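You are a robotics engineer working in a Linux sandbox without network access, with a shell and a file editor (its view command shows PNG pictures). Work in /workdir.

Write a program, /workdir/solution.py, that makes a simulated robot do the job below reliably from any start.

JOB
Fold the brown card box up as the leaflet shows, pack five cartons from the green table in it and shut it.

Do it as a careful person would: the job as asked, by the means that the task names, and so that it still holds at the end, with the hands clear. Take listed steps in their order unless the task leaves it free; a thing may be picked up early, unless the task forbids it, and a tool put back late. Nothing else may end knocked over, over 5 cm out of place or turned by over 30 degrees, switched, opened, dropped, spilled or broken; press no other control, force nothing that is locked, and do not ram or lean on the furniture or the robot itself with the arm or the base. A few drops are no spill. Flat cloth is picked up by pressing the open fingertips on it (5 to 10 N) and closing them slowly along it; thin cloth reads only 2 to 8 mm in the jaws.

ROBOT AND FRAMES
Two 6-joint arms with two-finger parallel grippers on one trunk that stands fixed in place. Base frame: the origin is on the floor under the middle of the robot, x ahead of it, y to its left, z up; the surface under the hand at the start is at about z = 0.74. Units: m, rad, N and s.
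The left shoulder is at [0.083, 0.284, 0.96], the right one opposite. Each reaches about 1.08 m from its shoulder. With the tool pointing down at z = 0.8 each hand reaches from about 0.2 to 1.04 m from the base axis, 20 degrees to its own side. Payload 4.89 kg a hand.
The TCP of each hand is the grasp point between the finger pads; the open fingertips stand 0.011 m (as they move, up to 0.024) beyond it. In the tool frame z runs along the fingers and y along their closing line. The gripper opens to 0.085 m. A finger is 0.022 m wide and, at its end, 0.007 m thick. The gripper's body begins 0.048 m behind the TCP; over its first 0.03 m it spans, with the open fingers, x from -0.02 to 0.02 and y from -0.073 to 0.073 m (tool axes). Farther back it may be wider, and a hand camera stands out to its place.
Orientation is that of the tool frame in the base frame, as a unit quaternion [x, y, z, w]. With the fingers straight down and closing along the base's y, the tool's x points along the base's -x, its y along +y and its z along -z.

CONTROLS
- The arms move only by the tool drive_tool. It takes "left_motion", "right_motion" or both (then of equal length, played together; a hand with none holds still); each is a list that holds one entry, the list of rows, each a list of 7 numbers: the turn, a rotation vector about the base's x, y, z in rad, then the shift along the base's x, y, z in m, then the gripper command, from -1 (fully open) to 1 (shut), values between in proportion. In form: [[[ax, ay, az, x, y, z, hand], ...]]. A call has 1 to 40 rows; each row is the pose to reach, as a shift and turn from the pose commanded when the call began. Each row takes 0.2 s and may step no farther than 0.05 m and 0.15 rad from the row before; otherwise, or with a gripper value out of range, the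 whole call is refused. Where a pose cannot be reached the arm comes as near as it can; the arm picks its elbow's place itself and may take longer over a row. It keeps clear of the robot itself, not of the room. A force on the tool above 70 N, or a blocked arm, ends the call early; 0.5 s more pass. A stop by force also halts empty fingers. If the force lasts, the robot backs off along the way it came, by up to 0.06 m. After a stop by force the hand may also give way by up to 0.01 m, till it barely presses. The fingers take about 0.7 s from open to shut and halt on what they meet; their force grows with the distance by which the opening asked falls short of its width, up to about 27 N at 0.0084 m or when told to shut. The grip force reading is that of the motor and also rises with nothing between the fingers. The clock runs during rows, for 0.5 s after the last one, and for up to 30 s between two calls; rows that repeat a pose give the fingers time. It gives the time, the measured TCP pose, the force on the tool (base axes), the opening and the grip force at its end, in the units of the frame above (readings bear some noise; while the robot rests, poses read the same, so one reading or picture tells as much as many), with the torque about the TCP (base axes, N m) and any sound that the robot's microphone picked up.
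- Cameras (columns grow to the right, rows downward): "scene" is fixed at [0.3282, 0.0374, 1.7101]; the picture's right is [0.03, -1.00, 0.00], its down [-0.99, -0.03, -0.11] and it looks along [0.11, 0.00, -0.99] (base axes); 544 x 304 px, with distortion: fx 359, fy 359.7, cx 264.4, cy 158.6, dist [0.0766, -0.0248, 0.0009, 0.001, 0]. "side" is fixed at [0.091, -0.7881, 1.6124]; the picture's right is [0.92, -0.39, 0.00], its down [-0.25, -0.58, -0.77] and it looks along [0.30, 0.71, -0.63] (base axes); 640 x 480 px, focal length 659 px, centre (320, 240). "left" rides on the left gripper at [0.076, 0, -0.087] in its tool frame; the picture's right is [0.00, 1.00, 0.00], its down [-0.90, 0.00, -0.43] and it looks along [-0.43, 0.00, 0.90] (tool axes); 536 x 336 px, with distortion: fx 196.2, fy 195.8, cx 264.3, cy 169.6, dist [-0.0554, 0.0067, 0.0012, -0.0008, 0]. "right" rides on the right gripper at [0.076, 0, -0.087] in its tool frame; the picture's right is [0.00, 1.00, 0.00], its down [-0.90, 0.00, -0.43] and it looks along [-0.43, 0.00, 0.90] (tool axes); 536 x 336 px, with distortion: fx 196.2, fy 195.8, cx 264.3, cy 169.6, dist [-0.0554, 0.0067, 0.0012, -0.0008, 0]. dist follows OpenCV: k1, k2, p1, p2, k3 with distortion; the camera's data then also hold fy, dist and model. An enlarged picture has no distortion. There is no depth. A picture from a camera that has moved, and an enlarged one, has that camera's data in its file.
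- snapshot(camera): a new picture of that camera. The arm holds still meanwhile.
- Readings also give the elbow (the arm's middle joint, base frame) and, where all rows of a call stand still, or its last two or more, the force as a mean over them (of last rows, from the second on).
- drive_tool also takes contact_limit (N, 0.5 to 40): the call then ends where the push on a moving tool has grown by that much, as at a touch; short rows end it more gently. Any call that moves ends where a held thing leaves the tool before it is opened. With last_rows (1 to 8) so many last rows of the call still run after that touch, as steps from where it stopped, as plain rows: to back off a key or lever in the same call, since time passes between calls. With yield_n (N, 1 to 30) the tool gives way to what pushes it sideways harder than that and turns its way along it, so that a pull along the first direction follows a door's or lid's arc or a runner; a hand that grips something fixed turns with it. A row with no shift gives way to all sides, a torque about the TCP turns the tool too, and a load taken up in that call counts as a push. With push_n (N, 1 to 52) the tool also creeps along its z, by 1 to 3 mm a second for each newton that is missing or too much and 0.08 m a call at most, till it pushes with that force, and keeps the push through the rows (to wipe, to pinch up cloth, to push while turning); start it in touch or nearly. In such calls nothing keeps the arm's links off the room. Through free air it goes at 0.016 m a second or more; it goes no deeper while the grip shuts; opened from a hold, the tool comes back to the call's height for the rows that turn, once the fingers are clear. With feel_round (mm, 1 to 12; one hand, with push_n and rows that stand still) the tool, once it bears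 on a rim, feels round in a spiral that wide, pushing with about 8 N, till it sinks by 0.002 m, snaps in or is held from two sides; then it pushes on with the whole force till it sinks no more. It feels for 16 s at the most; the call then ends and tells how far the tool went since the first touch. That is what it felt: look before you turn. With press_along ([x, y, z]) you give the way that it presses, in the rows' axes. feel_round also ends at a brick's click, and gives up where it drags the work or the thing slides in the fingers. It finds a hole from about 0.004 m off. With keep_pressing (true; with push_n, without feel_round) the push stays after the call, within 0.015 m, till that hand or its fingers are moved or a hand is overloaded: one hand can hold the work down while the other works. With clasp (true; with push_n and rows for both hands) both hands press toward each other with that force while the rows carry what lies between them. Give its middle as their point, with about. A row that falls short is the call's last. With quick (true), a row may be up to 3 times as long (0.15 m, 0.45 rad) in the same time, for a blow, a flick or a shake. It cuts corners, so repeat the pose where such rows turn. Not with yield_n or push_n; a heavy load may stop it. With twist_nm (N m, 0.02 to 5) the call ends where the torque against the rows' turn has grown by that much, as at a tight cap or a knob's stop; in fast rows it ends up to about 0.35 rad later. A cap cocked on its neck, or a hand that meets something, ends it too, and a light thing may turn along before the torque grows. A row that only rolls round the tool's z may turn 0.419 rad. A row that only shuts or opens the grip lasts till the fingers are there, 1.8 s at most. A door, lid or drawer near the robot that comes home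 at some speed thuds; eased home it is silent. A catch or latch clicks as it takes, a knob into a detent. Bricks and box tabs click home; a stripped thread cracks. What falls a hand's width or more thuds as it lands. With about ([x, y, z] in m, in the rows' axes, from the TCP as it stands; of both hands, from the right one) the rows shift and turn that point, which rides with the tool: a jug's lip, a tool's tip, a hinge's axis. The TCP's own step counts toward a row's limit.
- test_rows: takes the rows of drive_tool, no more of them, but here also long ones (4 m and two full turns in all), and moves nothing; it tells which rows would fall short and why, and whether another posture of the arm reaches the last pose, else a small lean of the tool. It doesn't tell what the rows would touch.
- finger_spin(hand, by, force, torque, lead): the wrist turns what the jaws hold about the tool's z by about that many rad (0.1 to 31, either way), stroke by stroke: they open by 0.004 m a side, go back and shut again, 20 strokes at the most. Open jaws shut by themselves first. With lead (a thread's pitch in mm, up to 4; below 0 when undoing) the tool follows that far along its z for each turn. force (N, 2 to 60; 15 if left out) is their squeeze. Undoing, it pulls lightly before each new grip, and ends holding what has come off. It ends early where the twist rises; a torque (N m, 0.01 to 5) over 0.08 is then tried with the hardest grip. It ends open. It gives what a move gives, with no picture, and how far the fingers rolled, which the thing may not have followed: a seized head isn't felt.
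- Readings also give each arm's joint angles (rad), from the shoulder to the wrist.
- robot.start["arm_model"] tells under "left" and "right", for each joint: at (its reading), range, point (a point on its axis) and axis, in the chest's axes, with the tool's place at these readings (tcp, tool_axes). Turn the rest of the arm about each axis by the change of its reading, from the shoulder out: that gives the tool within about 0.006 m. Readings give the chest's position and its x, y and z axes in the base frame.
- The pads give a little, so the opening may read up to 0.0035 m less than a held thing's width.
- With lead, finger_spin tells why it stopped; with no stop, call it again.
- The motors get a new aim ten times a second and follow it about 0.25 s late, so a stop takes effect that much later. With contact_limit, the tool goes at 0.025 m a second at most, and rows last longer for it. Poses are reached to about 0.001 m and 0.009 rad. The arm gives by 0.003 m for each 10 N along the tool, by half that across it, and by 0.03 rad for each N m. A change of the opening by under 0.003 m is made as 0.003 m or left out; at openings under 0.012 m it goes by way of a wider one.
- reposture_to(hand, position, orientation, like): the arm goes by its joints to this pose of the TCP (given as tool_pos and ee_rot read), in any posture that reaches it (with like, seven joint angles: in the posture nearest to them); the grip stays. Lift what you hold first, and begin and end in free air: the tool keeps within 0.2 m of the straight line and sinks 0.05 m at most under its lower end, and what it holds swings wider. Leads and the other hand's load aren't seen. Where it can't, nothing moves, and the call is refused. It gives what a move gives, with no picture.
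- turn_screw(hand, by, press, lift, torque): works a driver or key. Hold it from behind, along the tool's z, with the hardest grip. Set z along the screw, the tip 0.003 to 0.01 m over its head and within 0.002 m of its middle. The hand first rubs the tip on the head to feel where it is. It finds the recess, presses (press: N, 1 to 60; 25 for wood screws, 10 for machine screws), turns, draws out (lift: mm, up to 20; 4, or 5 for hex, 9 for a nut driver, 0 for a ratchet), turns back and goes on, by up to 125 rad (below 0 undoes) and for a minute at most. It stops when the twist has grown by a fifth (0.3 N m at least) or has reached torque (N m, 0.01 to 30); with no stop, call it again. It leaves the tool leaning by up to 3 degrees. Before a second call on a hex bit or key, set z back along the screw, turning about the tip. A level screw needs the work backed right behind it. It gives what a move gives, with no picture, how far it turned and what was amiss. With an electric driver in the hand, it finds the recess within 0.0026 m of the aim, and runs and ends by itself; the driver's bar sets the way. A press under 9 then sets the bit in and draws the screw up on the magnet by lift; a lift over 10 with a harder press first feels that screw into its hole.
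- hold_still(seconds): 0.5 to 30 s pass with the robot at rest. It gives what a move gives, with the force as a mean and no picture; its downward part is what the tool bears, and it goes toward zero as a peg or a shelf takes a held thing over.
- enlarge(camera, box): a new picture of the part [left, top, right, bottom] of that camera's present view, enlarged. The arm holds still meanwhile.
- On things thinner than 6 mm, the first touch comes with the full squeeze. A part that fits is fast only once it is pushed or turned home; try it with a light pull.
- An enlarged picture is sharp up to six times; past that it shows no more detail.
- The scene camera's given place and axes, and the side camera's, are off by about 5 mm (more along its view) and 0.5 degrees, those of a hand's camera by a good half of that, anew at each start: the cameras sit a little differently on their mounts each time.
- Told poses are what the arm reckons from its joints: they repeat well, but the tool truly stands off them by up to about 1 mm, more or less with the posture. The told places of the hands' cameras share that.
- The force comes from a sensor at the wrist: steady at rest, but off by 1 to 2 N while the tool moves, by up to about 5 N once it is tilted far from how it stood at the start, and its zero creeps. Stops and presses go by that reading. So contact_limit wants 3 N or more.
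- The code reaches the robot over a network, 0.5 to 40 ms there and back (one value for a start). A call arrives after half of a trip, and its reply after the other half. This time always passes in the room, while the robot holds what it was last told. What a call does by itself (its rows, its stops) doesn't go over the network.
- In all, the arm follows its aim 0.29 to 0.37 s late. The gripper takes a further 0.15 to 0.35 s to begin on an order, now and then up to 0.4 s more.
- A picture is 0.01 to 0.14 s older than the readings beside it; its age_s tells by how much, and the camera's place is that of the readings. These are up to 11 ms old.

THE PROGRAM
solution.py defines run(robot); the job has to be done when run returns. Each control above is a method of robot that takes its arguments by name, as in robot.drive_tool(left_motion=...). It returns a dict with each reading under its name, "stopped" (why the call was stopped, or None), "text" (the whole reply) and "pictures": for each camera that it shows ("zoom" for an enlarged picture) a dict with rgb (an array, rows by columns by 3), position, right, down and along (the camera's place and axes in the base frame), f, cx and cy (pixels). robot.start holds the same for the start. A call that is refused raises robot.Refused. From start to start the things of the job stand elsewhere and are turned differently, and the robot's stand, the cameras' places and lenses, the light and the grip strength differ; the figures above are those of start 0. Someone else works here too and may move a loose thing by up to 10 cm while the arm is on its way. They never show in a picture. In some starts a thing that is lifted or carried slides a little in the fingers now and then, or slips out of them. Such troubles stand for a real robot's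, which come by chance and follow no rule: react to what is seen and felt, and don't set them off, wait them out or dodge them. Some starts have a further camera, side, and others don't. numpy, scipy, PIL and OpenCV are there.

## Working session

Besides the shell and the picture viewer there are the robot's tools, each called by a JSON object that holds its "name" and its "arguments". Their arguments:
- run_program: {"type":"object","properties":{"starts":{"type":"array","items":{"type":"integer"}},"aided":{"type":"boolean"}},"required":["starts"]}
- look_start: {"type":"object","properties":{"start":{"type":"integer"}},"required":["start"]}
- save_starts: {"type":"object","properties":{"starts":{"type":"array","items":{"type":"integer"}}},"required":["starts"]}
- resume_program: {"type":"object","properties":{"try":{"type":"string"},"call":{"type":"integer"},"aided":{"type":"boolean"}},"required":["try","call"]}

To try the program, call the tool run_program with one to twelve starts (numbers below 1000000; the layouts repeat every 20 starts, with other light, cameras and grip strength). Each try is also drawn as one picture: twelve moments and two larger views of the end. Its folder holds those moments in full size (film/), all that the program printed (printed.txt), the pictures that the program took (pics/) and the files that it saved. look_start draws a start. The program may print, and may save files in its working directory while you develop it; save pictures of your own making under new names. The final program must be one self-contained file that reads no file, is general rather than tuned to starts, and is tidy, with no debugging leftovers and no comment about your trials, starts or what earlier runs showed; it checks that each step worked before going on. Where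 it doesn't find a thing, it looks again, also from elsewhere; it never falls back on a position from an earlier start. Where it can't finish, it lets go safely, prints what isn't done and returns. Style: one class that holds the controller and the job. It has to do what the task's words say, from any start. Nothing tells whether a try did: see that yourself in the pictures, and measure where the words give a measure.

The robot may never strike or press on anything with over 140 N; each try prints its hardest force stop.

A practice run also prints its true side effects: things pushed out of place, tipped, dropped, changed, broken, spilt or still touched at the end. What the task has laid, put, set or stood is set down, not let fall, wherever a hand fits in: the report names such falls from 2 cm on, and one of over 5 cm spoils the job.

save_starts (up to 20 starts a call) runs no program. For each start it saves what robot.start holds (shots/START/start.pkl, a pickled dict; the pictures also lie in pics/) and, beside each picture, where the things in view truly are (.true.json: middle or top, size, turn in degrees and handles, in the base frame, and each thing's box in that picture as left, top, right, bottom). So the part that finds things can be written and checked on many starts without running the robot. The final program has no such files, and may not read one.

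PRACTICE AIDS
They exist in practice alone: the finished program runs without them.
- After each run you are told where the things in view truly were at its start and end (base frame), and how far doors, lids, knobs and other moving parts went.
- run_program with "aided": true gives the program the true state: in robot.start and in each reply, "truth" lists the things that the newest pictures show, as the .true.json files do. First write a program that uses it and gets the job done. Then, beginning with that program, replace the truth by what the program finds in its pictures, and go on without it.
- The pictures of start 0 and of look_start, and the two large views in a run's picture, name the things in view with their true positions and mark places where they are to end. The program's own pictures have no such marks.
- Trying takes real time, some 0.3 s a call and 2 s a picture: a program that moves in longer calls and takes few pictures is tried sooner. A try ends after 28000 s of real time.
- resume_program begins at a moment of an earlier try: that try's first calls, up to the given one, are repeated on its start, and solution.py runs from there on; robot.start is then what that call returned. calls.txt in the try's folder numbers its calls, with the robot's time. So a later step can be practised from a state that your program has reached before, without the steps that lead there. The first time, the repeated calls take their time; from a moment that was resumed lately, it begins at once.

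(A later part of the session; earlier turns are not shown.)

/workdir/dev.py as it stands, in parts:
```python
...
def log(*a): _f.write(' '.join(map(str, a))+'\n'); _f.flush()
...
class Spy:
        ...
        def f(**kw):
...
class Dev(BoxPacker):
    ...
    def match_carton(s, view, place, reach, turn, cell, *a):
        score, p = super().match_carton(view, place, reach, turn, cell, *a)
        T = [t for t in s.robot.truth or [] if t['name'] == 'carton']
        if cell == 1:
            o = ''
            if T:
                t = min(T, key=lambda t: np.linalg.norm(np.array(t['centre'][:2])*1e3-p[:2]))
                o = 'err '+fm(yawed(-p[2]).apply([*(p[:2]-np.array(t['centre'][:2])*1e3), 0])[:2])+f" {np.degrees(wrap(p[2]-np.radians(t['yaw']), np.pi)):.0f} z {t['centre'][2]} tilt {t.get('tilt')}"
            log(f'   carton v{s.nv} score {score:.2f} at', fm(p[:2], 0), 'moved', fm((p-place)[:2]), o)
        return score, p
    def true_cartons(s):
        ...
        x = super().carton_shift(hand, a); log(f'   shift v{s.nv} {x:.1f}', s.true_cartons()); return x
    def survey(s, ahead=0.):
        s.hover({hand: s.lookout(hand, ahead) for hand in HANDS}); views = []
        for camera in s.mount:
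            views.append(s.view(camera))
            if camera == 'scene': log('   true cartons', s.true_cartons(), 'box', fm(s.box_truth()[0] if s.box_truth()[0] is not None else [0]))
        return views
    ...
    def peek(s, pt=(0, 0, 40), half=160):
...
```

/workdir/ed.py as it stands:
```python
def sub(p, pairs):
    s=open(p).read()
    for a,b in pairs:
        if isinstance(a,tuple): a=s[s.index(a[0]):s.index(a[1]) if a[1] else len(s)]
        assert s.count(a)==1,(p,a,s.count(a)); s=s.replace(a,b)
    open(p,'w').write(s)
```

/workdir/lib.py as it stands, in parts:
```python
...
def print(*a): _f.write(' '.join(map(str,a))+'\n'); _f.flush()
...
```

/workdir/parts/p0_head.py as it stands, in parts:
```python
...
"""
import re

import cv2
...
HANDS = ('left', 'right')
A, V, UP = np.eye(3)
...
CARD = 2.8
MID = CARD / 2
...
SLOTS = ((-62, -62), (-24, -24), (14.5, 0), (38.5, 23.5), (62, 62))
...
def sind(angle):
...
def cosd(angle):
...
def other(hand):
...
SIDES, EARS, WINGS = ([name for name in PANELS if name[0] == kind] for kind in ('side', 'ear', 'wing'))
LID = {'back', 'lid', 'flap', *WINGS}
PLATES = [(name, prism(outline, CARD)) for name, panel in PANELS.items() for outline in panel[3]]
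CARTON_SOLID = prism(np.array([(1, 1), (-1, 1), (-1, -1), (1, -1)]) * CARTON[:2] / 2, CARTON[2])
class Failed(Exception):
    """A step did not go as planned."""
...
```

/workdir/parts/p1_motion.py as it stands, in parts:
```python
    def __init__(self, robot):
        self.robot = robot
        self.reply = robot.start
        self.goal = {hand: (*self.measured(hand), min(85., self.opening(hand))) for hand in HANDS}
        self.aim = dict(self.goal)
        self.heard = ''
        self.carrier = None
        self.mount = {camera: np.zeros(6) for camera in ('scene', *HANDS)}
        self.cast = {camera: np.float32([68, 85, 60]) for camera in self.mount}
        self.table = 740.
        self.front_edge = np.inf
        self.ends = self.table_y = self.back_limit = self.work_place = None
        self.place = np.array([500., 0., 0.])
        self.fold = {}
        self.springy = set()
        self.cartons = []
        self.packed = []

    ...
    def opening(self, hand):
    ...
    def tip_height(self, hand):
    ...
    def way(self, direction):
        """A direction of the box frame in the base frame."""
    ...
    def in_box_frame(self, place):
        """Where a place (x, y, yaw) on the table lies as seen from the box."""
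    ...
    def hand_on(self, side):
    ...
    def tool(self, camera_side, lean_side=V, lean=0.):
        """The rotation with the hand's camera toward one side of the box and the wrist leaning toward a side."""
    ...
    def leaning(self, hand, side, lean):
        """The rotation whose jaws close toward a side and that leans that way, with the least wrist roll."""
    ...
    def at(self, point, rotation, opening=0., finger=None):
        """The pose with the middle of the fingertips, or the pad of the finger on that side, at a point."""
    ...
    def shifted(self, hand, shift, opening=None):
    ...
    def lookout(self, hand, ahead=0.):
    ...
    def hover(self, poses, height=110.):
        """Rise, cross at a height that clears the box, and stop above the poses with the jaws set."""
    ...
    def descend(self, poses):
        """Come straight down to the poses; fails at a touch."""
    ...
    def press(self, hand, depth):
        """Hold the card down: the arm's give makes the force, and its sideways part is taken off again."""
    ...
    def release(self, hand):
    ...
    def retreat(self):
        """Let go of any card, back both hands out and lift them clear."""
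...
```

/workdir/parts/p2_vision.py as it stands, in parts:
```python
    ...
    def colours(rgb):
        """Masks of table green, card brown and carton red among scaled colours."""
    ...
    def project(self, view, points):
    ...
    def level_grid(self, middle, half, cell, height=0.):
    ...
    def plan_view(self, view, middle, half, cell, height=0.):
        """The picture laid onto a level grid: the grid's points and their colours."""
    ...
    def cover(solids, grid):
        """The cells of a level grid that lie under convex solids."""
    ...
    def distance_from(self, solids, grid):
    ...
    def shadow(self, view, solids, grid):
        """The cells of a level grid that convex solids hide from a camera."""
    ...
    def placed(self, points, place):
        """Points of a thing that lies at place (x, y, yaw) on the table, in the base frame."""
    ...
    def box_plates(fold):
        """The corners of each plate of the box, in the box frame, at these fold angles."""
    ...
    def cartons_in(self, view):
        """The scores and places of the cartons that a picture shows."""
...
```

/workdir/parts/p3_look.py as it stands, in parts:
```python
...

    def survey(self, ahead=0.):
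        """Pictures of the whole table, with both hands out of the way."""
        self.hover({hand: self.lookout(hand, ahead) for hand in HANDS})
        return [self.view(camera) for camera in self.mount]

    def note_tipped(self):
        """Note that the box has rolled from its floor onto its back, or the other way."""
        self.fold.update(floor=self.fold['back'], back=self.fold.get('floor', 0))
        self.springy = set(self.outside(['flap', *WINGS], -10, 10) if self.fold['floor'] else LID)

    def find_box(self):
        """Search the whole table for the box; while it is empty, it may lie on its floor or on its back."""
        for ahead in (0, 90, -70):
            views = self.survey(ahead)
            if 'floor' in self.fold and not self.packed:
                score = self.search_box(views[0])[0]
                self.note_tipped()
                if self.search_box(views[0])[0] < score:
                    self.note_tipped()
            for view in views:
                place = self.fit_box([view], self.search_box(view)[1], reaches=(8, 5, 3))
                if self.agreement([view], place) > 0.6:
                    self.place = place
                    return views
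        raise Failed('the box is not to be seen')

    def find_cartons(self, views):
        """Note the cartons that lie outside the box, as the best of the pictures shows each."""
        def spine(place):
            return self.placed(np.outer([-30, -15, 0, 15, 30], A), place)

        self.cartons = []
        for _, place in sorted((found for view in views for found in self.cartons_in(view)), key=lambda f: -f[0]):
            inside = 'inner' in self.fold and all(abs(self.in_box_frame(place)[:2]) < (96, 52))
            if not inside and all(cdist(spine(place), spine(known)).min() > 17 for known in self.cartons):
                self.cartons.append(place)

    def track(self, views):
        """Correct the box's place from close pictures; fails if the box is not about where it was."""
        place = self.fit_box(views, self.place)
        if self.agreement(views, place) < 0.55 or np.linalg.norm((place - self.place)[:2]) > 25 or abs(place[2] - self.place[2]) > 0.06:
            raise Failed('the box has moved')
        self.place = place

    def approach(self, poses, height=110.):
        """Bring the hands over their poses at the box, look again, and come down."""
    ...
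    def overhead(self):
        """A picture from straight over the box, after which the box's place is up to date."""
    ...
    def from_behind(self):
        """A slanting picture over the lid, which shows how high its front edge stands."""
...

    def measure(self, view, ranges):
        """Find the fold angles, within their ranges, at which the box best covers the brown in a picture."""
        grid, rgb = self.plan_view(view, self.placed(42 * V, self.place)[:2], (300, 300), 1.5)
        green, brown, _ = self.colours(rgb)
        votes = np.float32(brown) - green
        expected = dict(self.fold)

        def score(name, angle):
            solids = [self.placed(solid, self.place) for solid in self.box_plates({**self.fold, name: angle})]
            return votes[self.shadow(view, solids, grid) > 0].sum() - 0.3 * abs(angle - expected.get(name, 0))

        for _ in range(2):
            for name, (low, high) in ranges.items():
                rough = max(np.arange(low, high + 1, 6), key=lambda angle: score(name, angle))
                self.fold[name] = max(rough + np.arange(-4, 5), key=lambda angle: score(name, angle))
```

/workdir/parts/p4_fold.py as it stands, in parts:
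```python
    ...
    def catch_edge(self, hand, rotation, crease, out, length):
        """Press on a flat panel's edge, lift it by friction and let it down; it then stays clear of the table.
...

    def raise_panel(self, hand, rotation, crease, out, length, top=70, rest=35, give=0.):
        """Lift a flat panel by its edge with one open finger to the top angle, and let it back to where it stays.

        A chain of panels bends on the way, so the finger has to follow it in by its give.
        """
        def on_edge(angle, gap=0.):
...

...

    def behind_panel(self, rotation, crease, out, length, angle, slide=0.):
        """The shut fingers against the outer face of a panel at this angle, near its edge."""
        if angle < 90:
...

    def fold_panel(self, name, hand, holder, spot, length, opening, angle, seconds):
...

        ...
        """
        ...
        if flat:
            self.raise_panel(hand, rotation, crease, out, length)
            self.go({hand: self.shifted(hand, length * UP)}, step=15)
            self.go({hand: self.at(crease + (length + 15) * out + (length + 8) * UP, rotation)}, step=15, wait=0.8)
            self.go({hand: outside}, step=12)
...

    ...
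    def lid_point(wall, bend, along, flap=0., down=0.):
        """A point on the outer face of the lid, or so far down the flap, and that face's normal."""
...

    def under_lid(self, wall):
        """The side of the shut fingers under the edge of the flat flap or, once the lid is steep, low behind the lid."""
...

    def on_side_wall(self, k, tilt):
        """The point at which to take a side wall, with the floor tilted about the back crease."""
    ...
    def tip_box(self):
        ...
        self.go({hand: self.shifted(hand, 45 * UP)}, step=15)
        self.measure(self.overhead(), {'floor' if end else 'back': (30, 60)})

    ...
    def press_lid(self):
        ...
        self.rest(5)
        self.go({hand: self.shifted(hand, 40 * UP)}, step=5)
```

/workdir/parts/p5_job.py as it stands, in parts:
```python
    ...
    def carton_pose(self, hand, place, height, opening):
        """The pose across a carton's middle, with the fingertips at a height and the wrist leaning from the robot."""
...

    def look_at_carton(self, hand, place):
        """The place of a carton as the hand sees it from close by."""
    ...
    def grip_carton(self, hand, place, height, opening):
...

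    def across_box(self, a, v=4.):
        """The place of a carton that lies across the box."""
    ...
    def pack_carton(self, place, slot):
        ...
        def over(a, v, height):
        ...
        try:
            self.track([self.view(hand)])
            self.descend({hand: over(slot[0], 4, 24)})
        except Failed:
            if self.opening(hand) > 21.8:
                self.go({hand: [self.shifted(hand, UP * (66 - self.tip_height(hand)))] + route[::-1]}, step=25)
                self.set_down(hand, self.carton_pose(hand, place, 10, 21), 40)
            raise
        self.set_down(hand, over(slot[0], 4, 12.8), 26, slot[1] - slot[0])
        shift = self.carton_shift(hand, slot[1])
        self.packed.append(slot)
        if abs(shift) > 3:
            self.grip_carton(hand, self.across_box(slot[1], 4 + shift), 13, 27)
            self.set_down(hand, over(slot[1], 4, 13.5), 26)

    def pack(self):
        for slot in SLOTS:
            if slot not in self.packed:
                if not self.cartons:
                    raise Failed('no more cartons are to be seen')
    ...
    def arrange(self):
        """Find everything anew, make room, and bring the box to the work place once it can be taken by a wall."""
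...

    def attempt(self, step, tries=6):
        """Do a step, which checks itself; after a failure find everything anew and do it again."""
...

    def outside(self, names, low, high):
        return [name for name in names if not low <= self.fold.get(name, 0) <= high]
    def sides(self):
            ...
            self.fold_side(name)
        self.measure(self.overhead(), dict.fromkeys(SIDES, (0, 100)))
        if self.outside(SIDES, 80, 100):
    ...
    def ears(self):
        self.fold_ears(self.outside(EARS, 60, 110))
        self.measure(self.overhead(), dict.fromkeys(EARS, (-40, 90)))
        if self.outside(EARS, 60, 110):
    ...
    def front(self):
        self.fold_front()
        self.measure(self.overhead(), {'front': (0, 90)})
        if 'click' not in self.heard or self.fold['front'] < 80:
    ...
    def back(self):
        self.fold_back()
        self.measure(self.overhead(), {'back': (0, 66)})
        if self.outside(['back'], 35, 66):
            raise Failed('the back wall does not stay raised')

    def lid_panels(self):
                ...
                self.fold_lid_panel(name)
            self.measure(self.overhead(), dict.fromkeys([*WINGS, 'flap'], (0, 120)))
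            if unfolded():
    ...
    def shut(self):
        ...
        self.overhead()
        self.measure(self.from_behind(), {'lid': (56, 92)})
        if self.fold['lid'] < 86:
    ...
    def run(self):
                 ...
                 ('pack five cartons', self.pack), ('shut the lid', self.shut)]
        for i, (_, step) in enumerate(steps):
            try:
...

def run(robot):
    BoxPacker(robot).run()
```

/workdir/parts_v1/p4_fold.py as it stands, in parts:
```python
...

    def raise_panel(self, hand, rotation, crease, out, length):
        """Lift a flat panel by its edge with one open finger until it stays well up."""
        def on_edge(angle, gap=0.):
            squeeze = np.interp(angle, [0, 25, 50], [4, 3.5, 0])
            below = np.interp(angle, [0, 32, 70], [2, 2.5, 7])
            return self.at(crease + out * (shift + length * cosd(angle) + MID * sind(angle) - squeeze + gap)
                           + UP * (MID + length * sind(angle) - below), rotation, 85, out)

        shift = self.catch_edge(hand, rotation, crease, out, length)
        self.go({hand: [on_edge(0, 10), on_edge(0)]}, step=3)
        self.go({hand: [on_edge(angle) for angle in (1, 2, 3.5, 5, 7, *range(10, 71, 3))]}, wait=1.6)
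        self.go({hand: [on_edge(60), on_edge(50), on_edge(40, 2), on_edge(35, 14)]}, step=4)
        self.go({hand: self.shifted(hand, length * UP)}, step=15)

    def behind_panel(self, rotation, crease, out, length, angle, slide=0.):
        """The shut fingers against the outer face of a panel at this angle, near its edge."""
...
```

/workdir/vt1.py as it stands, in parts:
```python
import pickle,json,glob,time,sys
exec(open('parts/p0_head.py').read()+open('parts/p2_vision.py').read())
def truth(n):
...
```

{"name": "resume_program", "arguments": {"try": "042_start66", "call": 170, "aided": true}}

```text
start 66: the program crashed; ended at 587 s after 49 calls; force stops 0; side effects: none; picture: runs/047_start66/film.png
truly, at the start (base frame, m): brown card box middle [0.402, 0.107, 0.741], turned 132.0 degrees; carton middle [0.451, -0.236, 0.751], turned -34.0 degrees; brown card box inside top [0.401, 0.106, 0.743], turned 132.0 degrees; carton middle [0.305, 0.331, 0.751], turned 21.0 degrees; carton middle [0.44, -0.106, 0.751], turned 1.0 degrees; carton middle [0.522, 0.389, 0.751], turned -18.0 degrees; carton middle [0.552, 0.314, 0.751], turned 19.0 degrees; brown card box left side middle [0.482, 0.018, 0.741], turned to 0.0 degrees (shut 90.0, open 0.0); brown card box left back ear middle [0.425, -0.033, 0.741], turned to 0.0 degrees (shut 90.0, open 0.0); brown card box left front ear middle [0.541, 0.072, 0.741], turned to -0.0 degrees (shut 90.0, open 0.0); brown card box left lid wing middle [0.361, -0.075, 0.741], turned to 0.0 degrees (shut 90.0, open 0.0); brown card box back wall middle [0.345, 0.056, 0.741], turned to -0.0 degrees (shut 90.0, open 0.0); box leaflet middle [0.779, 0.191, 0.873], turned -83.0 degrees; brown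 card box right front ear middle [0.382, 0.249, 0.741], turned to -0.0 degrees (shut 90.0, open 0.0); brown card box inner wall middle [0.498, 0.193, 0.741], turned to -0.0 degrees (shut 90.0, open 0.0); brown card box front wall middle [0.46, 0.159, 0.741], turned to -0.0 degrees (shut 90.0, open 0.0)
truly, at the end (base frame, m): brown card box middle [0.452, 0.033, 0.741], turned 178.0 degrees; carton middle [0.453, -0.3, 0.751], turned 0.0 degrees; brown card box inside top [0.452, 0.031, 0.743], turned 178.0 degrees; carton middle [0.557, -0.292, 0.751], turned 0.0 degrees; carton middle [0.552, 0.314, 0.751], turned 19.0 degrees; carton middle [0.522, 0.389, 0.751], turned -18.0 degrees; carton middle [0.305, 0.331, 0.751], turned 21.0 degrees; brown card box left side middle [0.549, 0.029, 0.764], turned to 90.1 degrees (shut 90.0, open 0.0); brown card box left back ear middle [0.521, -0.022, 0.764], turned to 88.2 degrees (shut 90.0, open 0.0); brown card box wall top middle [0.454, 0.084, 0.787], turned to 86.8 degrees (shut 90.0, open 0.0); brown card box left lid wing middle [0.555, -0.099, 0.799], turned to 0.0 degrees (shut 90.0, open 0.0); brown card box inner wall middle [0.454, 0.08, 0.765], turned to 92.3 degrees (shut 90.0, open 0.0); brown card box front wall middle [0.454, 0.088, 0.764], turned to 89.4 degrees (shut 90.0, open 0.0); brown card box lid middle [0.447, -0.093, 0.797], turned to 34.4 degrees (shut 90.0, open 0.0); brown card box lid flap middle [0.446, -0.133, 0.852], turned to 1.4 degrees (shut 90.0, open 0.0); brown card box back wall middle [0.449, -0.043, 0.749], turned to 19.5 degrees (shut 90.0, open 0.0)
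truly, parts that move: brown card box left side turns from 90 (shut) to 0 (open) degrees: 0 at the start, 0 to 90.1 on the way, 90.1 at the end; brown card box left back ear turns from 90 (shut) to 0 (open) degrees: 0 at the start, 0 to 89 on the way, 88.2 at the end; brown card box left front ear turns from 90 (shut) to 0 (open) degrees: -0 at the start, -0 to 89.6 on the way, 89.6 at the end; brown card box left lid wing turns from 90 (shut) to 0 (open) degrees: 0 at the start, 0 to 0 on the way, 0 at the end; brown card box back wall turns from 90 (shut) to 0 (open) degrees: -0 at the start, -0 to 52.6 on the way, 19.5 at the end; brown card box right front ear turns from 90 (shut) to 0 (open) degrees: -0 at the start, -0 to 89.6 on the way, 89.6 at the end; brown card box inner wall turns from 90 (shut) to 0 (open) degrees: -0 at the start, -0 to 92.3 on the way, 92.3 at the end; brown card box front wall turns from 90 (shut) to 0 (open) degrees: -0 at the start, -0 to 89.4 on the way, 89.4 at the end
Traceback (most recent call last):
  File "solution.py", line 1381, in run
    s = Dev(robot); s.__dict__.update(STATE); s.aim = dict(s.goal); s.robot.n = 170; go(s)
                                                                                     ~~^^^
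  File "solution.py", line 1376, in go
    s.attempt(s.lid_panels, 2)
    ~~~~~~~~~^^^^^^^^^^^^^^^^^
  File "solution.py", line 1364, in attempt
    return super().attempt(step, tries)
           ~~~~~~~~~~~~~~~^^^^^^^^^^^^^
  File "solution.py", line 1182, in attempt
    raise reason
  File "solution.py", line 1177, in attempt
    self.arrange()
    ~~~~~~~~~~~~^^
  File "solution.py", line 1166, in arrange
    self.drag_box()
    ~~~~~~~~~~~~~^^
  File "solution.py", line 1148, in drag_box
    self.approach({hand: self.at(point, rotation, 24)})
    ~~~~~~~~~~~~~^^^^^^^^^^^^^^^^^^^^^^^^^^^^^^^^^^^^^^
  File "solution.py", line 583, in approach
    self.track([self.view(hand) for hand in poses])
    ~~~~~~~~~~^^^^^^^^^^^^^^^^^^^^^^^^^^^^^^^^^^^^^
  File "solution.py", line 576, in track
    raise Failed('the box has moved')
<run_path>.Failed: the box has moved
```

```bash
cd /workdir && ./lgs 047 | grep -vE 'catch_edge|press:|pack_carton|set_down|grip_carton|carton v' | sed '/== pack/,/== shut/{/^#/d;/fit/d}' | head -90
```

```text
== back at call 170
   fit v2 ['l', 'r'] share 0.98 moved 0.6 err [-0.7 -0.1] -0.17 tilt 0
#180 t=491 raise_panel:698 |l F[3 1 34] |r [-0 191 3] e[-0.4 2.0 0.2] F[-0 8 -1] w85.1
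      peek err [-0.3 0.5] -0.31 tilt 0
#183 t=500 raise_panel:700 |l F[3 1 34] |r [-0 121 142] F[-0 1 -1] w85.1
      peek err [-0.3 0.8] -0.31 tilt 0 bw=37 lid=20 flap=4
#185 t=502 raise_panel:700 |l F[3 1 34] |r [0 121 142] F[-0 1 -1] w85.1
      peek err [-0.3 0.8] -0.31 tilt 0 bw=37 lid=20 flap=4
#187 t=506 raise_panel:701 |l F[3 1 33] |r [-0 197 49] F[-0 -1 -1] w85.1
      peek err [-0.3 0.8] -0.31 tilt 0 bw=15 lid=7
#191 t=522 fold_back:897 |l F[3 1 33] |r [-0 54 113] F[-0 2 -0] w0.0
#193 t=530 fold_back:900 |l F[3 1 34] |r [0 189 91] F[-0 0 -1] w0.0
#194 t=531 fold_back:901 |l F[2 1 34] |r [0 219 91] F[0 -0 -0] w0.0
   fit v3 ['l'] share 0.92 moved 2.2 err [-0.1 -0.1] -0.26 tilt 0 bw=19 lid=37
   measure {'back': 55.0} err [-0.1 -0.1] -0.26 tilt 0 bw=19 lid=37
== lid_panels at call 198
   fit v4 ['l'] share 0.94 moved 0.7 err [-0.8 -0.1] -0.11 tilt 0 bw=19 lid=37
#203 t=557 tip_box:917 |l [-97 -0 24] F[2 1 0] w2.9
#204 t=561 tip_box:920 |l [-97 42 61] e[-0.7 0.1 1.6] F[-0 -4 3] w2.9
#205 t=563 tip_box:922 |l [-97 42 60] F[-1 -4 1] w20.0
#206 t=565 tip_box:923 |l [-97 42 104] F[-1 -4 0] w20.0
   fit v5 ['l'] share 0.02 moved 0.0 err [-0.2 9.7] 0.62 tilt 0 bw=20 lid=34
!! FAILED the box has moved
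   true cartons [-14 356 11 2 0] [-117 344 11 2 0] [-90 -262 11 21 0] [-57 -335 11 -16 0] [157 -270 11 23 0] box [452.5 55.8 3.1]
   fit v8 ['s'] share 0.83 moved 3.0 err [2.1 -16.1] 0.69 tilt 0 lid=34
   cartons [524 388] [304 330] [452 -300] [556 314] [556 -292] edge 208.0 work [453.          40.           3.14159265]
   fit v9 ['r'] share 0.03 moved 1.5 err [-2.2 -21.6] 0.84 tilt 0 bw=20 lid=34
!! FAILED the box has moved
  File "<frozen runpy>", line 203, in _run_module_as_main
  File "<frozen runpy>", line 88, in _run_code
  File "solution.py", line 1381, in run
    s = Dev(robot); s.__dict__.update(STATE); s.aim = dict(s.goal); s.robot.n = 170; go(s)
                                                                                     ~~^^^
  File "solution.py", line 1376, in go
    s.attempt(s.lid_panels, 2)
    ~~~~~~~~~^^^^^^^^^^^^^^^^^
  File "solution.py", line 1364, in attempt
    return super().attempt(step, tries)
```

```bash
cd /workdir
cat > /tmp/e.py <<'E'
from ed import sub
sub('parts/p4_fold.py', [
(("    def raise_panel(", "    def behind_panel("), '''    def raise_panel(self, hand, rotation, crease, out, length):
        """Lift a flat panel by its edge with one open finger until it stays well up."""
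        def on_edge(angle, gap=0.):
            squeeze = np.interp(angle, [0, 25, 50], [4, 3.5, 0])
            below = np.interp(angle, [0, 32, 70], [2, 2.5, 7])
            return self.at(crease + out * (shift + length * cosd(angle) + MID * sind(angle) - squeeze + gap)
                           + UP * (MID + length * sind(angle) - below), rotation, self.goal[hand][2], out)

        shift = self.catch_edge(hand, rotation, crease, out, length)
        self.go({hand: [on_edge(0, 10), on_edge(0)]}, step=3)
        self.go({hand: [on_edge(angle) for angle in (1, 2, 3.5, 5, 7, *range(10, 71, 3))]}, wait=1.6)
        self.go({hand: [on_edge(60), on_edge(50), on_edge(40, 2), on_edge(35, 14)]}, step=4)
        self.go({hand: self.shifted(hand, length * UP)}, step=15)

'''),
("""            self.raise_panel(hand, rotation, crease, out, length)
            self.go({hand: self.shifted(hand, length * UP)}, step=15)
""", """            self.raise_panel(hand, rotation, crease, out, length)
"""),
(("    def under_lid(", "    def on_side_wall("), '''    def under_flap(self, hand, angle, gap=0.):
        """One open finger at the edge of the flat flap; as the lid rises to an angle, the finger scoops under it."""
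        lean = np.interp(angle, [6, 36], [9, 46])
        shaft, across = V * sind(lean) + UP * cosd(lean), V * cosd(lean) - UP * sind(lean)
        edge = 54.5 * V + 181.5 * (V * cosd(angle) + UP * sind(angle))
        tip = (edge - shaft * np.interp(angle, [0, 17, 30], [0.6, 2, 16])
               + across * (gap - np.interp(angle, [15, 25], [4, 1])))
        return self.at(tip, self.leaning(hand, V, lean), 40, V)

    def on_flap(self, hand, wall, opening=0., short=0.):
        """The jaws on the flat flap, pulling a little and bending it back so that the lid's crease doesn't give."""
        flap = -np.interp(wall, [33, 70], [0, 13])
        point, normal = self.lid_point(wall, 9, 98.9 + np.interp(wall, [33, 88], [0, 3]), flap, 20 + short)
        return self.at(point - MID * normal, self.leaning(hand, V, 81 - wall - flap), opening)

    def fold_back(self):
        """Lift the lid, take it by the flap and stand the back wall upright; it springs back about half way."""
        hand, rest = self.hand_on(V), self.fold.get('back', 0)
        first = 0 if rest < 12 else rest - 8
        start = self.under_flap(hand, first, 45) if first else self.at((0, 243, 8), self.leaning(hand, V, 9), 40, V)
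        self.approach({other(hand): self.at((0, 22, 16), self.tool(-V, -V, 30)), hand: start})
        self.press(other(hand), 22)
        self.springy |= LID
        if not first:
            self.place = self.place + self.way(V * self.catch_edge(hand, start[1], 54.5 * V, V, 181.5))
        self.go({hand: [self.under_flap(hand, first, 10), self.under_flap(hand, first)]}, step=3)
        angles = first + np.r_[0.25, 0.5, 1, 1.5, np.arange(3, 32 - first, 1.5)]
        self.go({hand: [self.under_flap(hand, angle) for angle in angles] + [self.on_flap(hand, 33, 40)]}, step=6)
        self.go({hand: self.on_flap(hand, 33)}, wait=1.2)
        if not 1.5 < self.opening(hand) < 6:
            raise Failed('the fingers missed the flap')
        self.go({hand: [self.on_flap(hand, wall) for wall in range(35, 93, 3)]})
        self.rest(4)
        self.fold['back'] = 45
        self.go({hand: [self.on_flap(hand, wall) for wall in range(86, 37, -4)]})
        self.go({hand: self.shifted(hand, 0 * UP, 44)}, wait=1.2)
        self.go({hand: self.on_flap(hand, 38, 44, 45)}, step=15)
        self.release(other(hand))

'''),
])
E
PYTHONPATH=. python3 /tmp/e.py
cat > x3.py <<'E'
def go(s):
    s.film = ('fold_back',)
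    s.attempt(s.back, 1)
    s.film = ()
    s.attempt(s.lid_panels, 1)
    s.attempt(s.pack, 1)
    s.attempt(s.shut, 1)
E
./mk3.py 042_start66 170 x3.py
```

```text
(no output)
```

{"name": "resume_program", "arguments": {"try": "042_start66", "call": 170, "aided": true}}

```text
start 66: the program crashed; ended at 910 s after 189 calls; force stops 0; side effects: post box roll is still touched; post box lid is still touched; picture: runs/048_start66/film.png
truly, at the start (base frame, m): brown card box middle [0.402, 0.107, 0.741], turned 132.0 degrees; carton middle [0.451, -0.236, 0.751], turned -34.0 degrees; brown card box inside top [0.401, 0.106, 0.743], turned 132.0 degrees; carton middle [0.305, 0.331, 0.751], turned 21.0 degrees; carton middle [0.44, -0.106, 0.751], turned 1.0 degrees; carton middle [0.522, 0.389, 0.751], turned -18.0 degrees; carton middle [0.552, 0.314, 0.751], turned 19.0 degrees; brown card box left side middle [0.482, 0.018, 0.741], turned to 0.0 degrees (shut 90.0, open 0.0); brown card box left back ear middle [0.425, -0.033, 0.741], turned to 0.0 degrees (shut 90.0, open 0.0); brown card box left front ear middle [0.541, 0.072, 0.741], turned to -0.0 degrees (shut 90.0, open 0.0); brown card box left lid wing middle [0.361, -0.075, 0.741], turned to 0.0 degrees (shut 90.0, open 0.0); brown card box back wall middle [0.345, 0.056, 0.741], turned to -0.0 degrees (shut 90.0, open 0.0); box leaflet middle [0.779, 0.191, 0.873], turned -83.0 degrees; brown card box right front ear middle [0.382, 0.249, 0.741], turned to -0.0 degrees (shut 90.0, open 0.0); brown card box inner wall middle [0.498, 0.193, 0.741], turned to -0.0 degrees (shut 90.0, open 0.0); brown card box front wall middle [0.46, 0.159, 0.741], turned to -0.0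 degrees (shut 90.0, open 0.0)
truly, at the end (base frame, m): brown card box middle [0.448, 0.042, 0.742], turned 180.0 degrees; carton middle [0.463, 0.039, 0.755], turned 90.0 degrees; brown card box inside top [0.448, 0.041, 0.743], turned 180.0 degrees; carton middle [0.487, 0.039, 0.755], turned 90.0 degrees; carton middle [0.512, 0.039, 0.755], turned -91.0 degrees; carton middle [0.426, 0.04, 0.755], turned -90.0 degrees; carton middle [0.387, 0.039, 0.755], turned -91.0 degrees; brown card box wall top middle [0.449, 0.094, 0.787], turned to 86.8 degrees (shut 90.0, open 0.0); brown card box lid middle [0.448, -0.011, 0.836], turned to 5.0 degrees (shut 90.0, open 0.0); brown card box lid flap middle [0.448, 0.009, 0.892], turned to 66.6 degrees (shut 90.0, open 0.0); brown card box front wall middle [0.449, 0.097, 0.764], turned to 89.4 degrees (shut 90.0, open 0.0); brown card box inner wall middle [0.448, 0.09, 0.765], turned to 92.3 degrees (shut 90.0, open 0.0); brown card box left front ear middle [0.516, 0.093, 0.764], turned to 89.6 degrees (shut 90.0, open 0.0); brown card box right front ear middle [0.381, 0.094, 0.764], turned to 89.6 degrees (shut 90.0, open 0.0); brown card box right lid wing middle [0.358, 0.006, 0.838], turned to 95.9 degrees (shut 90.0, open 0.0); brown card box left lid wing middle [0.538, 0.005, 0.838], turned to 96.6 degrees (shut 90.0, open 0.0)
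truly, parts that move: brown card box left side turns from 90 (shut) to 0 (open) degrees: 0 at the start, 0 to 90.1 on the way, 90.1 at the end; brown card box left back ear turns from 90 (shut) to 0 (open) degrees: 0 at the start, 0 to 90.1 on the way, 88.3 at the end; brown card box left front ear turns from 90 (shut) to 0 (open) degrees: -0 at the start, -0 to 89.6 on the way, 89.6 at the end; brown card box left lid wing turns from 90 (shut) to 0 (open) degrees: 0 at the start, 0 to 162.3 on the way, 96.6 at the end; brown card box back wall turns from 90 (shut) to 0 (open) degrees: -0 at the start, -0 to 90.6 on the way, 43.9 at the end; brown card box right front ear turns from 90 (shut) to 0 (open) degrees: -0 at the start, -0 to 89.6 on the way, 89.6 at the end; brown card box inner wall turns from 90 (shut) to 0 (open) degrees: -0 at the start, -0 to 92.3 on the way, 92.3 at the end; brown card box front wall turns from 90 (shut) to 0 (open) degrees: -0 at the start, -0 to 89.4 on the way, 89.4 at the end
Traceback (most recent call last):
  File "solution.py", line 1385, in run
    s = Dev(robot); s.__dict__.update(STATE); s.aim = dict(s.goal); s.robot.n = 170; go(s)
                                                                                     ~~^^^
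  File "solution.py", line 1382, in go
    s.attempt(s.shut, 1)
    ~~~~~~~~~^^^^^^^^^^^
  File "solution.py", line 1368, in attempt
    return super().attempt(step, tries)
           ~~~~~~~~~~~~~~~^^^^^^^^^^^^^
  File "solution.py", line 1182, in attempt
    return step()
  File "solution.py", line 1236, in shut
    self.shut_lid()
    ~~~~~~~~~~~~~^^
  File "solution.py", line 984, in shut_lid
    self.roll_lid_over(hand)
    ~~~~~~~~~~~~~~~~~~^^^^^^
  File "solution.py", line 966, in roll_lid_over
    self.fold.update(back=50, lid=max(30, self.fold['lid']))
                                          ~~~~~~~~~^^^^^^^
KeyError: 'lid'
```

```bash
cd /workdir && ./lgs 048 | grep -vE 'catch_edge|press:|pack_carton|set_down|grip_carton|carton v|^  +(File|[a-z~^])[^ie]' | sed '/== pack/,/== shut/{/^#/d;/fit/d}' | head -90
```

```text
== back at call 170
   fit v2 ['l', 'r'] share 0.97 moved 0.7 err [-0.8 -0.2] -0.19 tilt 0
#181 t=492 fold_back:894 |l F[1 0 33] |r [-0 215 4] e[-0.3 2.5 0.2] F[1 8 -0] w42.5
      peek err [-0.3 -1.4] -0.31 tilt 0
#184 t=498 fold_back:896 |l F[1 0 33] |r [-0 180 106] F[-0 1 -2] w40.7
      peek err [-0.3 -1.4] -0.31 tilt 0 bw=24 flap=3
#186 t=500 fold_back:897 |l F[1 -0 33] |r [-0 180 106] F[0 3 -1] w3.3
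      peek err [-0.3 -1.4] -0.31 tilt 0 bw=31
#188 t=504 fold_back:900 |l F[1 0 35] |r [0 36 164] e[0.3 1.3 -2.0] F[0 6 -19] w3.5
      peek err [-0.3 -1.1] -0.31 tilt 1 bw=91 lid=10 flap=-9
#191 t=512 fold_back:903 |l F[2 1 34] |r [-1 171 120] e[-0.7 -1.1 3.9] F[3 -6 -6] w2.9
      peek err [-0.1 -1.9] -0.51 tilt 0 bw=46
#193 t=515 fold_back:904 |l F[1 2 34] |r [-1 172 121] e[-0.7 -1.3 3.8] F[0 0 -1] w44.0
      peek err [-0.1 -2.1] -0.51 tilt 0 bw=46
#195 t=517 fold_back:905 |l F[1 1 34] |r [-0 203 148] F[0 0 -1] w44.0
      peek err [-0.1 -2.1] -0.51 tilt 0 bw=46
   fit v3 ['l'] share 0.92 moved 2.7 err [-0.1 0.2] -0.12 tilt 0 bw=46
   measure {'back': 46.0} err [-0.1 0.2] -0.12 tilt 0 bw=46
== lid_panels at call 200
   fit v4 ['l'] share 0.92 moved 0.4 err [-0.4 -0.0] 0.02 tilt 0 bw=46
#205 t=540 tip_box:921 |l [-97 -0 24] F[1 2 0] w2.9
#206 t=544 tip_box:924 |l [-97 33 57] F[-1 -3 0] w2.9
#207 t=546 tip_box:926 |l [-97 33 57] F[-1 -3 0] w20.0
#208 t=548 tip_box:927 |l [-97 33 102] F[-1 -3 0] w20.0
   fit v5 ['l'] share 0.97 moved 0.6 err [-0.1 0.3] -0.42 tilt 46 bw=46
   measure {'floor': 46.0} err [-0.1 0.3] -0.42 tilt 46 bw=46
   fit v7 ['l', 'r'] share 0.99 moved 0.6 err [-0.7 -0.1] -0.45 tilt 46 bw=46
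#223 t=580 raise_panel:695 |l F[1 2 30] |r [97 162 3] e[3.9 -0.7 -0.1] F[11 -1 1] w62.7
#224 t=587 raise_panel:696 |l F[1 2 30] |r [74 162 33] F[3 -1 1] w61.2
#225 t=590 raise_panel:697 |l F[1 1 30] |r [102 162 23] F[-0 -1 -0] w60.1
#226 t=591 raise_panel:698 |l F[2 1 30] |r [102 163 60] F[1 -0 -1] w60.5
#227 t=593 fold_panel:726 |l F[2 2 30] |r [144 162 45] F[-1 -0 -0] w0.0
#228 t=594 fold_panel:727 |l F[2 2 30] |r [145 162 4] F[-0 -1 -0] w0.0
#229 t=601 fold_panel:729 |l F[1 2 30] |r [70 162 11] e[-0.0 -0.9 1.3] F[2 -1 3] w0.0
#231 t=613 fold_panel:734 |l F[1 1 30] |r [112 163 45] F[-0 -1 -0] w0.0
   fit v9 ['l', 'r'] share 0.99 moved 1.7 err [-0.2 -0.4] -0.12 tilt 46 rlw=96
#244 t=645 raise_panel:695 |l F[3 -2 32] |r [-97 162 4] e[-3.8 -0.6 1.2] F[-10 1 1] w62.5
#245 t=652 raise_panel:696 |l F[3 -2 32] |r [-75 163 34] e[-1.0 -0.2 1.4] F[-4 0 2] w61.2
#246 t=655 raise_panel:697 |l F[2 -2 32] |r [-103 162 23] F[0 -0 -0] w60.5
#247 t=656 raise_panel:698 |l F[2 -2 32] |r [-102 162 60] F[-0 0 -1] w60.5
#248 t=658 fold_panel:726 |l F[3 -2 32] |r [-144 163 45] F[1 0 -1] w0.0
#249 t=659 fold_panel:727 |l F[2 -1 32] |r [-145 164 4] F[0 -0 0] w0.0
#250 t=666 fold_panel:729 |l F[3 -2 32] |r [-70 162 11] F[-1 1 2] w0.0
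#252 t=678 fold_panel:734 |l F[2 -2 32] |r [-113 162 45] F[-0 -0 -0] w0.0
   fit v11 ['l', 'r'] share 0.99 moved 1.1 err [-0.1 -0.4] -0.20 tilt 46 llw=97
#266 t=709 raise_panel:695 |l F[3 1 31] |r [20 215 4] e[-0.2 2.8 0.9] F[-1 12 2] w38.7
#267 t=716 raise_panel:696 |l F[3 1 31] |r [20 193 34] F[-0 5 2] w37.2
#268 t=719 raise_panel:697 |l F[3 2 31] |r [20 221 24] F[-0 -1 -1] w36.1
#269 t=720 raise_panel:698 |l F[3 1 31] |r [21 221 61] F[-1 0 -1] w36.1
#270 t=722 fold_panel:726 |l F[3 1 31] |r [21 250 45] F[0 -0 -0] w0.0
#271 t=724 fold_panel:727 |l F[4 1 32] |r [19 251 4] F[0 -1 -0] w0.0
#272 t=729 fold_panel:729 |l F[3 2 31] |r [20 194 26] F[-0 3 -0] w0.0
#274 t=737 fold_panel:734 |l F[3 1 31] |r [20 218 46] F[-0 -0 -1] w0.0
   fit v12 ['l'] share 0.94 moved 1.1 err [-0.2 0.2] -0.31 tilt 46 bw=46 llw=97
   measure {('wing', 1): 98.0, ('wing', -1): 98.0, 'flap': 68.0} err [-0.2 0.2] -0.31 tilt 46 bw=46 llw=97
   fit v13 ['l'] share 0.98 moved 0.8 err [-0.2 -0.6] -0.05 tilt 46 bw=46 llw=97
#284 t=759 tip_box:921 |l [-97 33 57] F[-1 -2 0] w2.9
#285 t=763 tip_box:924 |l [-98 0 25] F[1 1 0] w2.9
#286 t=765 tip_box:926 |l [-97 -0 24] F[1 1 0] w20.0
#287 t=766 tip_box:927 |l [-97 0 70] F[1 1 -0] w20.0
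   fit v14 ['l'] share 0.92 moved 0.6 err [0.1 0.1] -0.37 tilt 0 bw=44 llw=97 flap=67 rlw=96
   measure {'back': 43.0} err [0.1 0.1] -0.37 tilt 0 bw=44 llw=97 flap=67 rlw=96
== pack at call 290
== shut at call 352
   fit v31 ['l', 'r'] share 0.94 moved 0.3 err [0.4 -0.1] -0.28 tilt 0 llw=97 flap=67 rlw=96
#359 t=910 push_back_up:958 |l F[2 1 33] |r [0 58 113] F[-0 1 -1] w0.0
    return super().attempt(step, tries)
```

```bash
cd /workdir
cat > /tmp/e.py <<'E'
from ed import sub
sub('parts/p0_head.py', [
("PLATES = [", "# The angles at which a panel may be found once it has been worked on.\nSWING = {**dict.fromkeys(SIDES, (0, 100)), **dict.fromkeys(EARS, (-40, 90)), 'front': (0, 90), 'back': (0, 66),\n         **dict.fromkeys([*WINGS, 'flap'], (0, 120)), 'floor': (30, 60), 'lid': (56, 92)}\nPLATES = ["),
("        self.carrier = None\n", "        self.carrier = None\n") if 0 else ("import re\n", "import itertools\nimport re\n"),
])
sub('parts/p1_motion.py', [
("        self.carrier = None\n", "        self.carrier = self.refuge = None\n        self.standpoints = itertools.cycle((0, 70, -60))\n"),
])
sub('parts/p3_look.py', [
(("    def survey(", "    def note_tipped("), '''    def survey(self):
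        """Pictures of the whole table, with both hands out of the way and each time at another place."""
        ahead = next(self.standpoints)
        self.hover({hand: self.lookout(hand, ahead) for hand in HANDS})
        return [self.view(camera) for camera in self.mount]

'''),
("""        for ahead in (0, 90, -70):
            views = self.survey(ahead)
""", """        for _ in range(3):
            views = self.survey()
"""),
(("    def find_cartons(", "    def track("), '''    def find_cartons(self, views):
        """Note the cartons that lie outside the box, as the best of the pictures shows each."""
        def spine(place):
            return self.placed(np.outer([-36, -18, 0, 18, 36], A), place)[:, :2]

        self.cartons = []
        for _, place in sorted((found for view in views for found in self.cartons_in(view)), key=lambda f: -f[0]):
            inside = 'inner' in self.fold and (abs(spine(self.in_box_frame(place))) < (100, 58)).all(1).any()
            if not inside and all(cdist(spine(place), spine(known)).min() > 17 for known in self.cartons):
                self.cartons.append(place)

'''),
(("    def measure(", None), '''    def measure(self, view, names):
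        """Find the angles of these panels at which the box best covers the brown in a picture."""
        grid, rgb = self.plan_view(view, self.placed(42 * V, self.place)[:2], (300, 300), 1.5)
        green, brown, _ = self.colours(rgb)
        votes = np.float32(brown) - green
        expected = dict(self.fold)

        def score(name, angle):
            solids = [self.placed(solid, self.place) for solid in self.box_plates({**self.fold, name: angle})]
            return votes[self.shadow(view, solids, grid) > 0].sum() - 0.3 * abs(angle - expected.get(name, 0))

        for name in 2 * list(names):
            low, high = SWING[name]
            rough = max(range(low, high + 1, 6), key=lambda angle: score(name, angle))
            self.fold[name] = max(range(rough - 4, rough + 5), key=lambda angle: score(name, angle))

'''),
])
sub('parts/p4_fold.py', [
("98.9 + np.interp(wall, [33, 88], [0, 3])", "98.9 + np.interp(wall, [33, 88], [0, 1])"),
("self.fold.update(back=50, lid=max(30, self.fold['lid']))", "self.fold.update(back=50, lid=max(30, self.fold.get('lid', 0)))"),
("self.measure(self.overhead(), {'floor' if end else 'back': (30, 60)})", "self.measure(self.overhead(), ['floor' if end else 'back'])"),
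("        self.release(other(hand))\n\n    def on_side_wall", "        self.release(other(hand))\n\n    def on_side_wall") if 0 else
("""        self.go({hand: self.shifted(hand, 40 * UP)}, step=5)
""", """        self.go({hand: self.shifted(hand, 40 * UP)}, step=5)

"""),
])
sub('parts/p5_job.py', [
(("    def look_at_carton(", "    def across_box("), '''    def close_on_carton(self, hand):
        self.go({hand: self.shifted(hand, 0 * UP, 21)}, wait=1)
        if not 21.8 < self.opening(hand) < 25.5:
            raise Failed('the fingers missed the carton')
        self.carrier = hand

    def pick_carton(self, place):
        """Look at a carton on the table from close by and take it; gives the hand."""
        hand = 'left' if place[1] > 0 else 'right'
        self.hover({hand: self.carton_pose(hand, place, 70, 46), other(hand): self.lookout(other(hand))})
        self.go({hand: self.carton_pose(hand, place, 70, 46)})
        score, self.refuge = self.match_carton(self.view(hand), place, 18, 14, 1)
        if score < 0.5:
            raise Failed('the carton has moved')
        self.descend({hand: self.carton_pose(hand, self.refuge, 9, 46)})
        self.close_on_carton(hand)
        return hand

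    def set_down(self, hand, pose, opening, slide=0.):
        """Lower the carton till it stands, slide it along the box, let go and rise."""
        self.go({hand: pose}, step=4, contact_limit=6)
        self.carrier = None
        if slide:
            self.go({hand: self.shifted(hand, slide * A + 0.7 * UP)}, step=4)
        self.go({hand: self.shifted(hand, 0 * UP, opening)}, wait=0.8)
        self.go({hand: self.shifted(hand, 60 * UP)}, step=15)

    def lay_down(self, hand, spot):
        self.hover({hand: self.carton_pose(hand, spot, 40, 21)}, 40)
        self.set_down(hand, self.carton_pose(hand, spot, 10, 21), 40)

    def room_needed(self, places):
        """A grid on the table, and each cell's distance from the blank as it lies at any of these places."""
        grid = self.level_grid((560, 0), (440, 880), 4)
        solids = [self.placed(solid, place) for place in places for solid in self.box_plates({})]
        return grid, self.distance_from(solids, grid)

    def free_spot(self, place, grid, room):
        """The free spot on the table that is nearest to a carton's place and within easy reach."""
        x, y = grid[..., 0], grid[..., 1]
        depth = cv2.erode(np.float32(self.back_limit)[None], np.ones((1, 61), np.uint8))
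        others = [self.placed(CARTON_SOLID, known) for known in self.cartons if known is not place]
        free = ((room > 100) & (self.distance_from(others, grid) > 60) & (x > self.front_edge + 80) & (x < depth - 110)
                & (y > self.ends[0] + 80) & (y < self.ends[1] - 80) & (y * place[1] > 0)
                & (abs(np.hypot(x - 60, abs(y) - 420) - 540) < 220))
        if not free.any():
            raise Failed('there is no room to lay a carton aside')
        return np.r_[min(grid[free][:, :2], key=lambda cell: np.linalg.norm(cell - place[:2])), 0]

    def clear_away(self, places):
        """Lay aside the cartons that are in the way of the box at any of these places."""
        grid, room = self.room_needed(places)
        for i, place in sorted(enumerate(self.cartons), key=lambda item: -abs(item[1][1])):
            if room[self.cover([self.placed(CARTON_SOLID, place)], grid) > 0].min(initial=999) <= 50:
                spot = self.free_spot(place, grid, room)
                self.lay_down(self.pick_carton(place), spot)
                self.cartons[i] = spot

    def without_packed(self, view):
        """A picture with the cartons that lie in the row painted out."""
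        for _, a in self.packed:
            solid = self.placed(CARTON_SOLID * [1.15, 1.2, 1] + CARD * UP, self.across_box(a))
            cv2.fillConvexPoly(view['rgb'], cv2.convexHull(np.int32(self.project(view, solid))), (1.8, 1.1, 1.0))
        return view

    def fish_out(self):
        """Take out a carton that has fallen into the box or onto its rim, if there is one, and lay it on the table."""
        hand = self.hand_on(-V)
        score, place = self.match_carton(self.without_packed(self.overhead()), self.place, 110, 90, 2)
        if score < 0.35:
            return
        self.refuge = self.free_spot(self.across_box(0, -200), *self.room_needed([self.place]))
        self.hover({hand: self.carton_pose(hand, place, 100, 34)})
        place = self.match_carton(self.without_packed(self.view(hand)), place, 25, 14, 1)[1]
        self.go({hand: [self.carton_pose(hand, place, height, 34) for height in (100, 13)]}, step=8, contact_limit=5)
        self.go({hand: self.shifted(hand, 1.5 * UP)})
        self.close_on_carton(hand)
        self.lay_down(hand, self.refuge)
        self.cartons.append(self.refuge)

'''),
("""        try:
            self.track([self.view(hand)])
            self.descend({hand: over(slot[0], 4, 24)})
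        except Failed:
            if self.opening(hand) > 21.8:
                self.go({hand: [self.shifted(hand, UP * (66 - self.tip_height(hand)))] + route[::-1]}, step=25)
                self.set_down(hand, self.carton_pose(hand, place, 10, 21), 40)
            raise
""", """        self.track([self.view(hand)])
        self.descend({hand: over(slot[0], 4, 24)})
        if self.opening(hand) < 21.8:
            raise Failed('the carton has slipped out')
"""),
("""            self.grip_carton(hand, self.across_box(slot[1], 4 + shift), 13, 27)
            self.set_down""", """            self.descend({hand: self.carton_pose(hand, self.across_box(slot[1], 4 + shift), 13, 27)})
            self.go({hand: self.shifted(hand, 0 * UP, 21)}, wait=1)
            self.set_down"""),
("""    def pack(self):
""", """    def pack(self):
        if len(self.packed) + len(self.cartons) < len(SLOTS):
            self.fish_out()
"""),
(("    def attempt(", "    def outside("), '''    def let_go(self):
        """Put back a carton that is still in a hand, and lift both hands clear."""
        hand, self.carrier = self.carrier, None
        if hand and self.opening(hand) > 21.8:
            self.lay_down(hand, self.refuge)
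        self.retreat()

    def take_stock(self):
        """Find the box and the cartons anew, and how far the panels stand that have been worked on."""
        self.arrange()
        loose = [name for name in SWING if name in self.springy - {'lid'}]
        if loose and 'lid' not in self.fold:
            self.measure(self.overhead(), loose)

    def attempt(self, step, tries=6):
        """Do a step, which checks itself; after a failure find everything anew and do it again."""
        for count in range(tries):
            try:
                if count:
                    self.let_go()
                    if self.work_place is not None:
                        self.take_stock()
                return step()
            except Failed as failure:
                reason = failure
        raise reason

'''),
("self.measure(self.overhead(), dict.fromkeys(SIDES, (0, 100)))", "self.measure(self.overhead(), SIDES)"),
("self.measure(self.overhead(), dict.fromkeys(EARS, (-40, 90)))", "self.measure(self.overhead(), EARS)"),
("self.measure(self.overhead(), {'front': (0, 90)})", "self.measure(self.overhead(), ['front'])"),
("""        self.fold_back()
        self.measure(self.overhead(), {'back': (0, 66)})
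        if self.outside(['back'], 35, 66):
""", """        if self.outside(['back'], 38, 60):
            self.fold_back()
            self.measure(self.overhead(), ['back'])
        if self.outside(['back'], 38, 60):
"""),
("self.measure(self.overhead(), dict.fromkeys([*WINGS, 'flap'], (0, 120)))", "self.measure(self.overhead(), [*WINGS, 'flap'])"),
("self.measure(self.from_behind(), {'lid': (56, 92)})", "self.measure(self.from_behind(), ['lid'])"),
(("        for i, (_, step) in enumerate(steps):", "def run(robot):"), '''        try:
            while steps:
                self.attempt(steps[0][1])
                steps.pop(0)
            print('The box is folded, packed and shut.')
        except Failed as failure:
            print(f'Stopped: {failure}. Not done:', '; '.join(name for name, _ in steps))
        with contextlib.suppress(Failed):
            self.let_go()
            self.hover({hand: self.lookout(hand) for hand in HANDS})


'''),
])
sub('parts/p0_head.py', [("import itertools\n", "import contextlib\nimport itertools\n")])
sub('dev.py', [
("    def survey(s, ahead=0.):\n        s.hover(", "    def survey(s):\n        ahead = next(s.standpoints); s.hover("),
("        if cell == 1:\n", "        if cell == 1 or reach > 50:\n"),
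])
E
PYTHONPATH=. python3 /tmp/e.py
cat > x5.py <<'E'
def go(s):
    s.verbose = False
    # injected drops: (a, v) in the box frame at which the jaws open during the carry
    drops = [None, (-24, -38), (-24, 4), None, (100, 4), None, (30, -75), None]
    orig = s.pack_carton
    def pack_carton(place, slot):
        d = drops.pop(0) if drops else None
        if d is None: return orig(place, slot)
        hand = s.pick_carton(place)
        s.hover({hand: s.carton_pose(hand, s.across_box(*d), 66, 21)})
        s.go({hand: s.carton_pose(hand, s.across_box(*d), 66, 21)})
        s.go({hand: s.shifted(hand, 0*UP, 30)}, wait=1); s.go({hand: s.shifted(hand, 0*UP, 21)}, wait=1)
        s.peek(); log('   dropped', s.true_cartons())
        raise Failed(f'injected drop {d}')
    s.pack_carton = pack_carton
    s.attempt(s.pack, 9)
    s.verbose = True
    s.attempt(s.shut, 2)
E
./mk3.py 048_start66 290 x5.py
```

```text
(no output)
```

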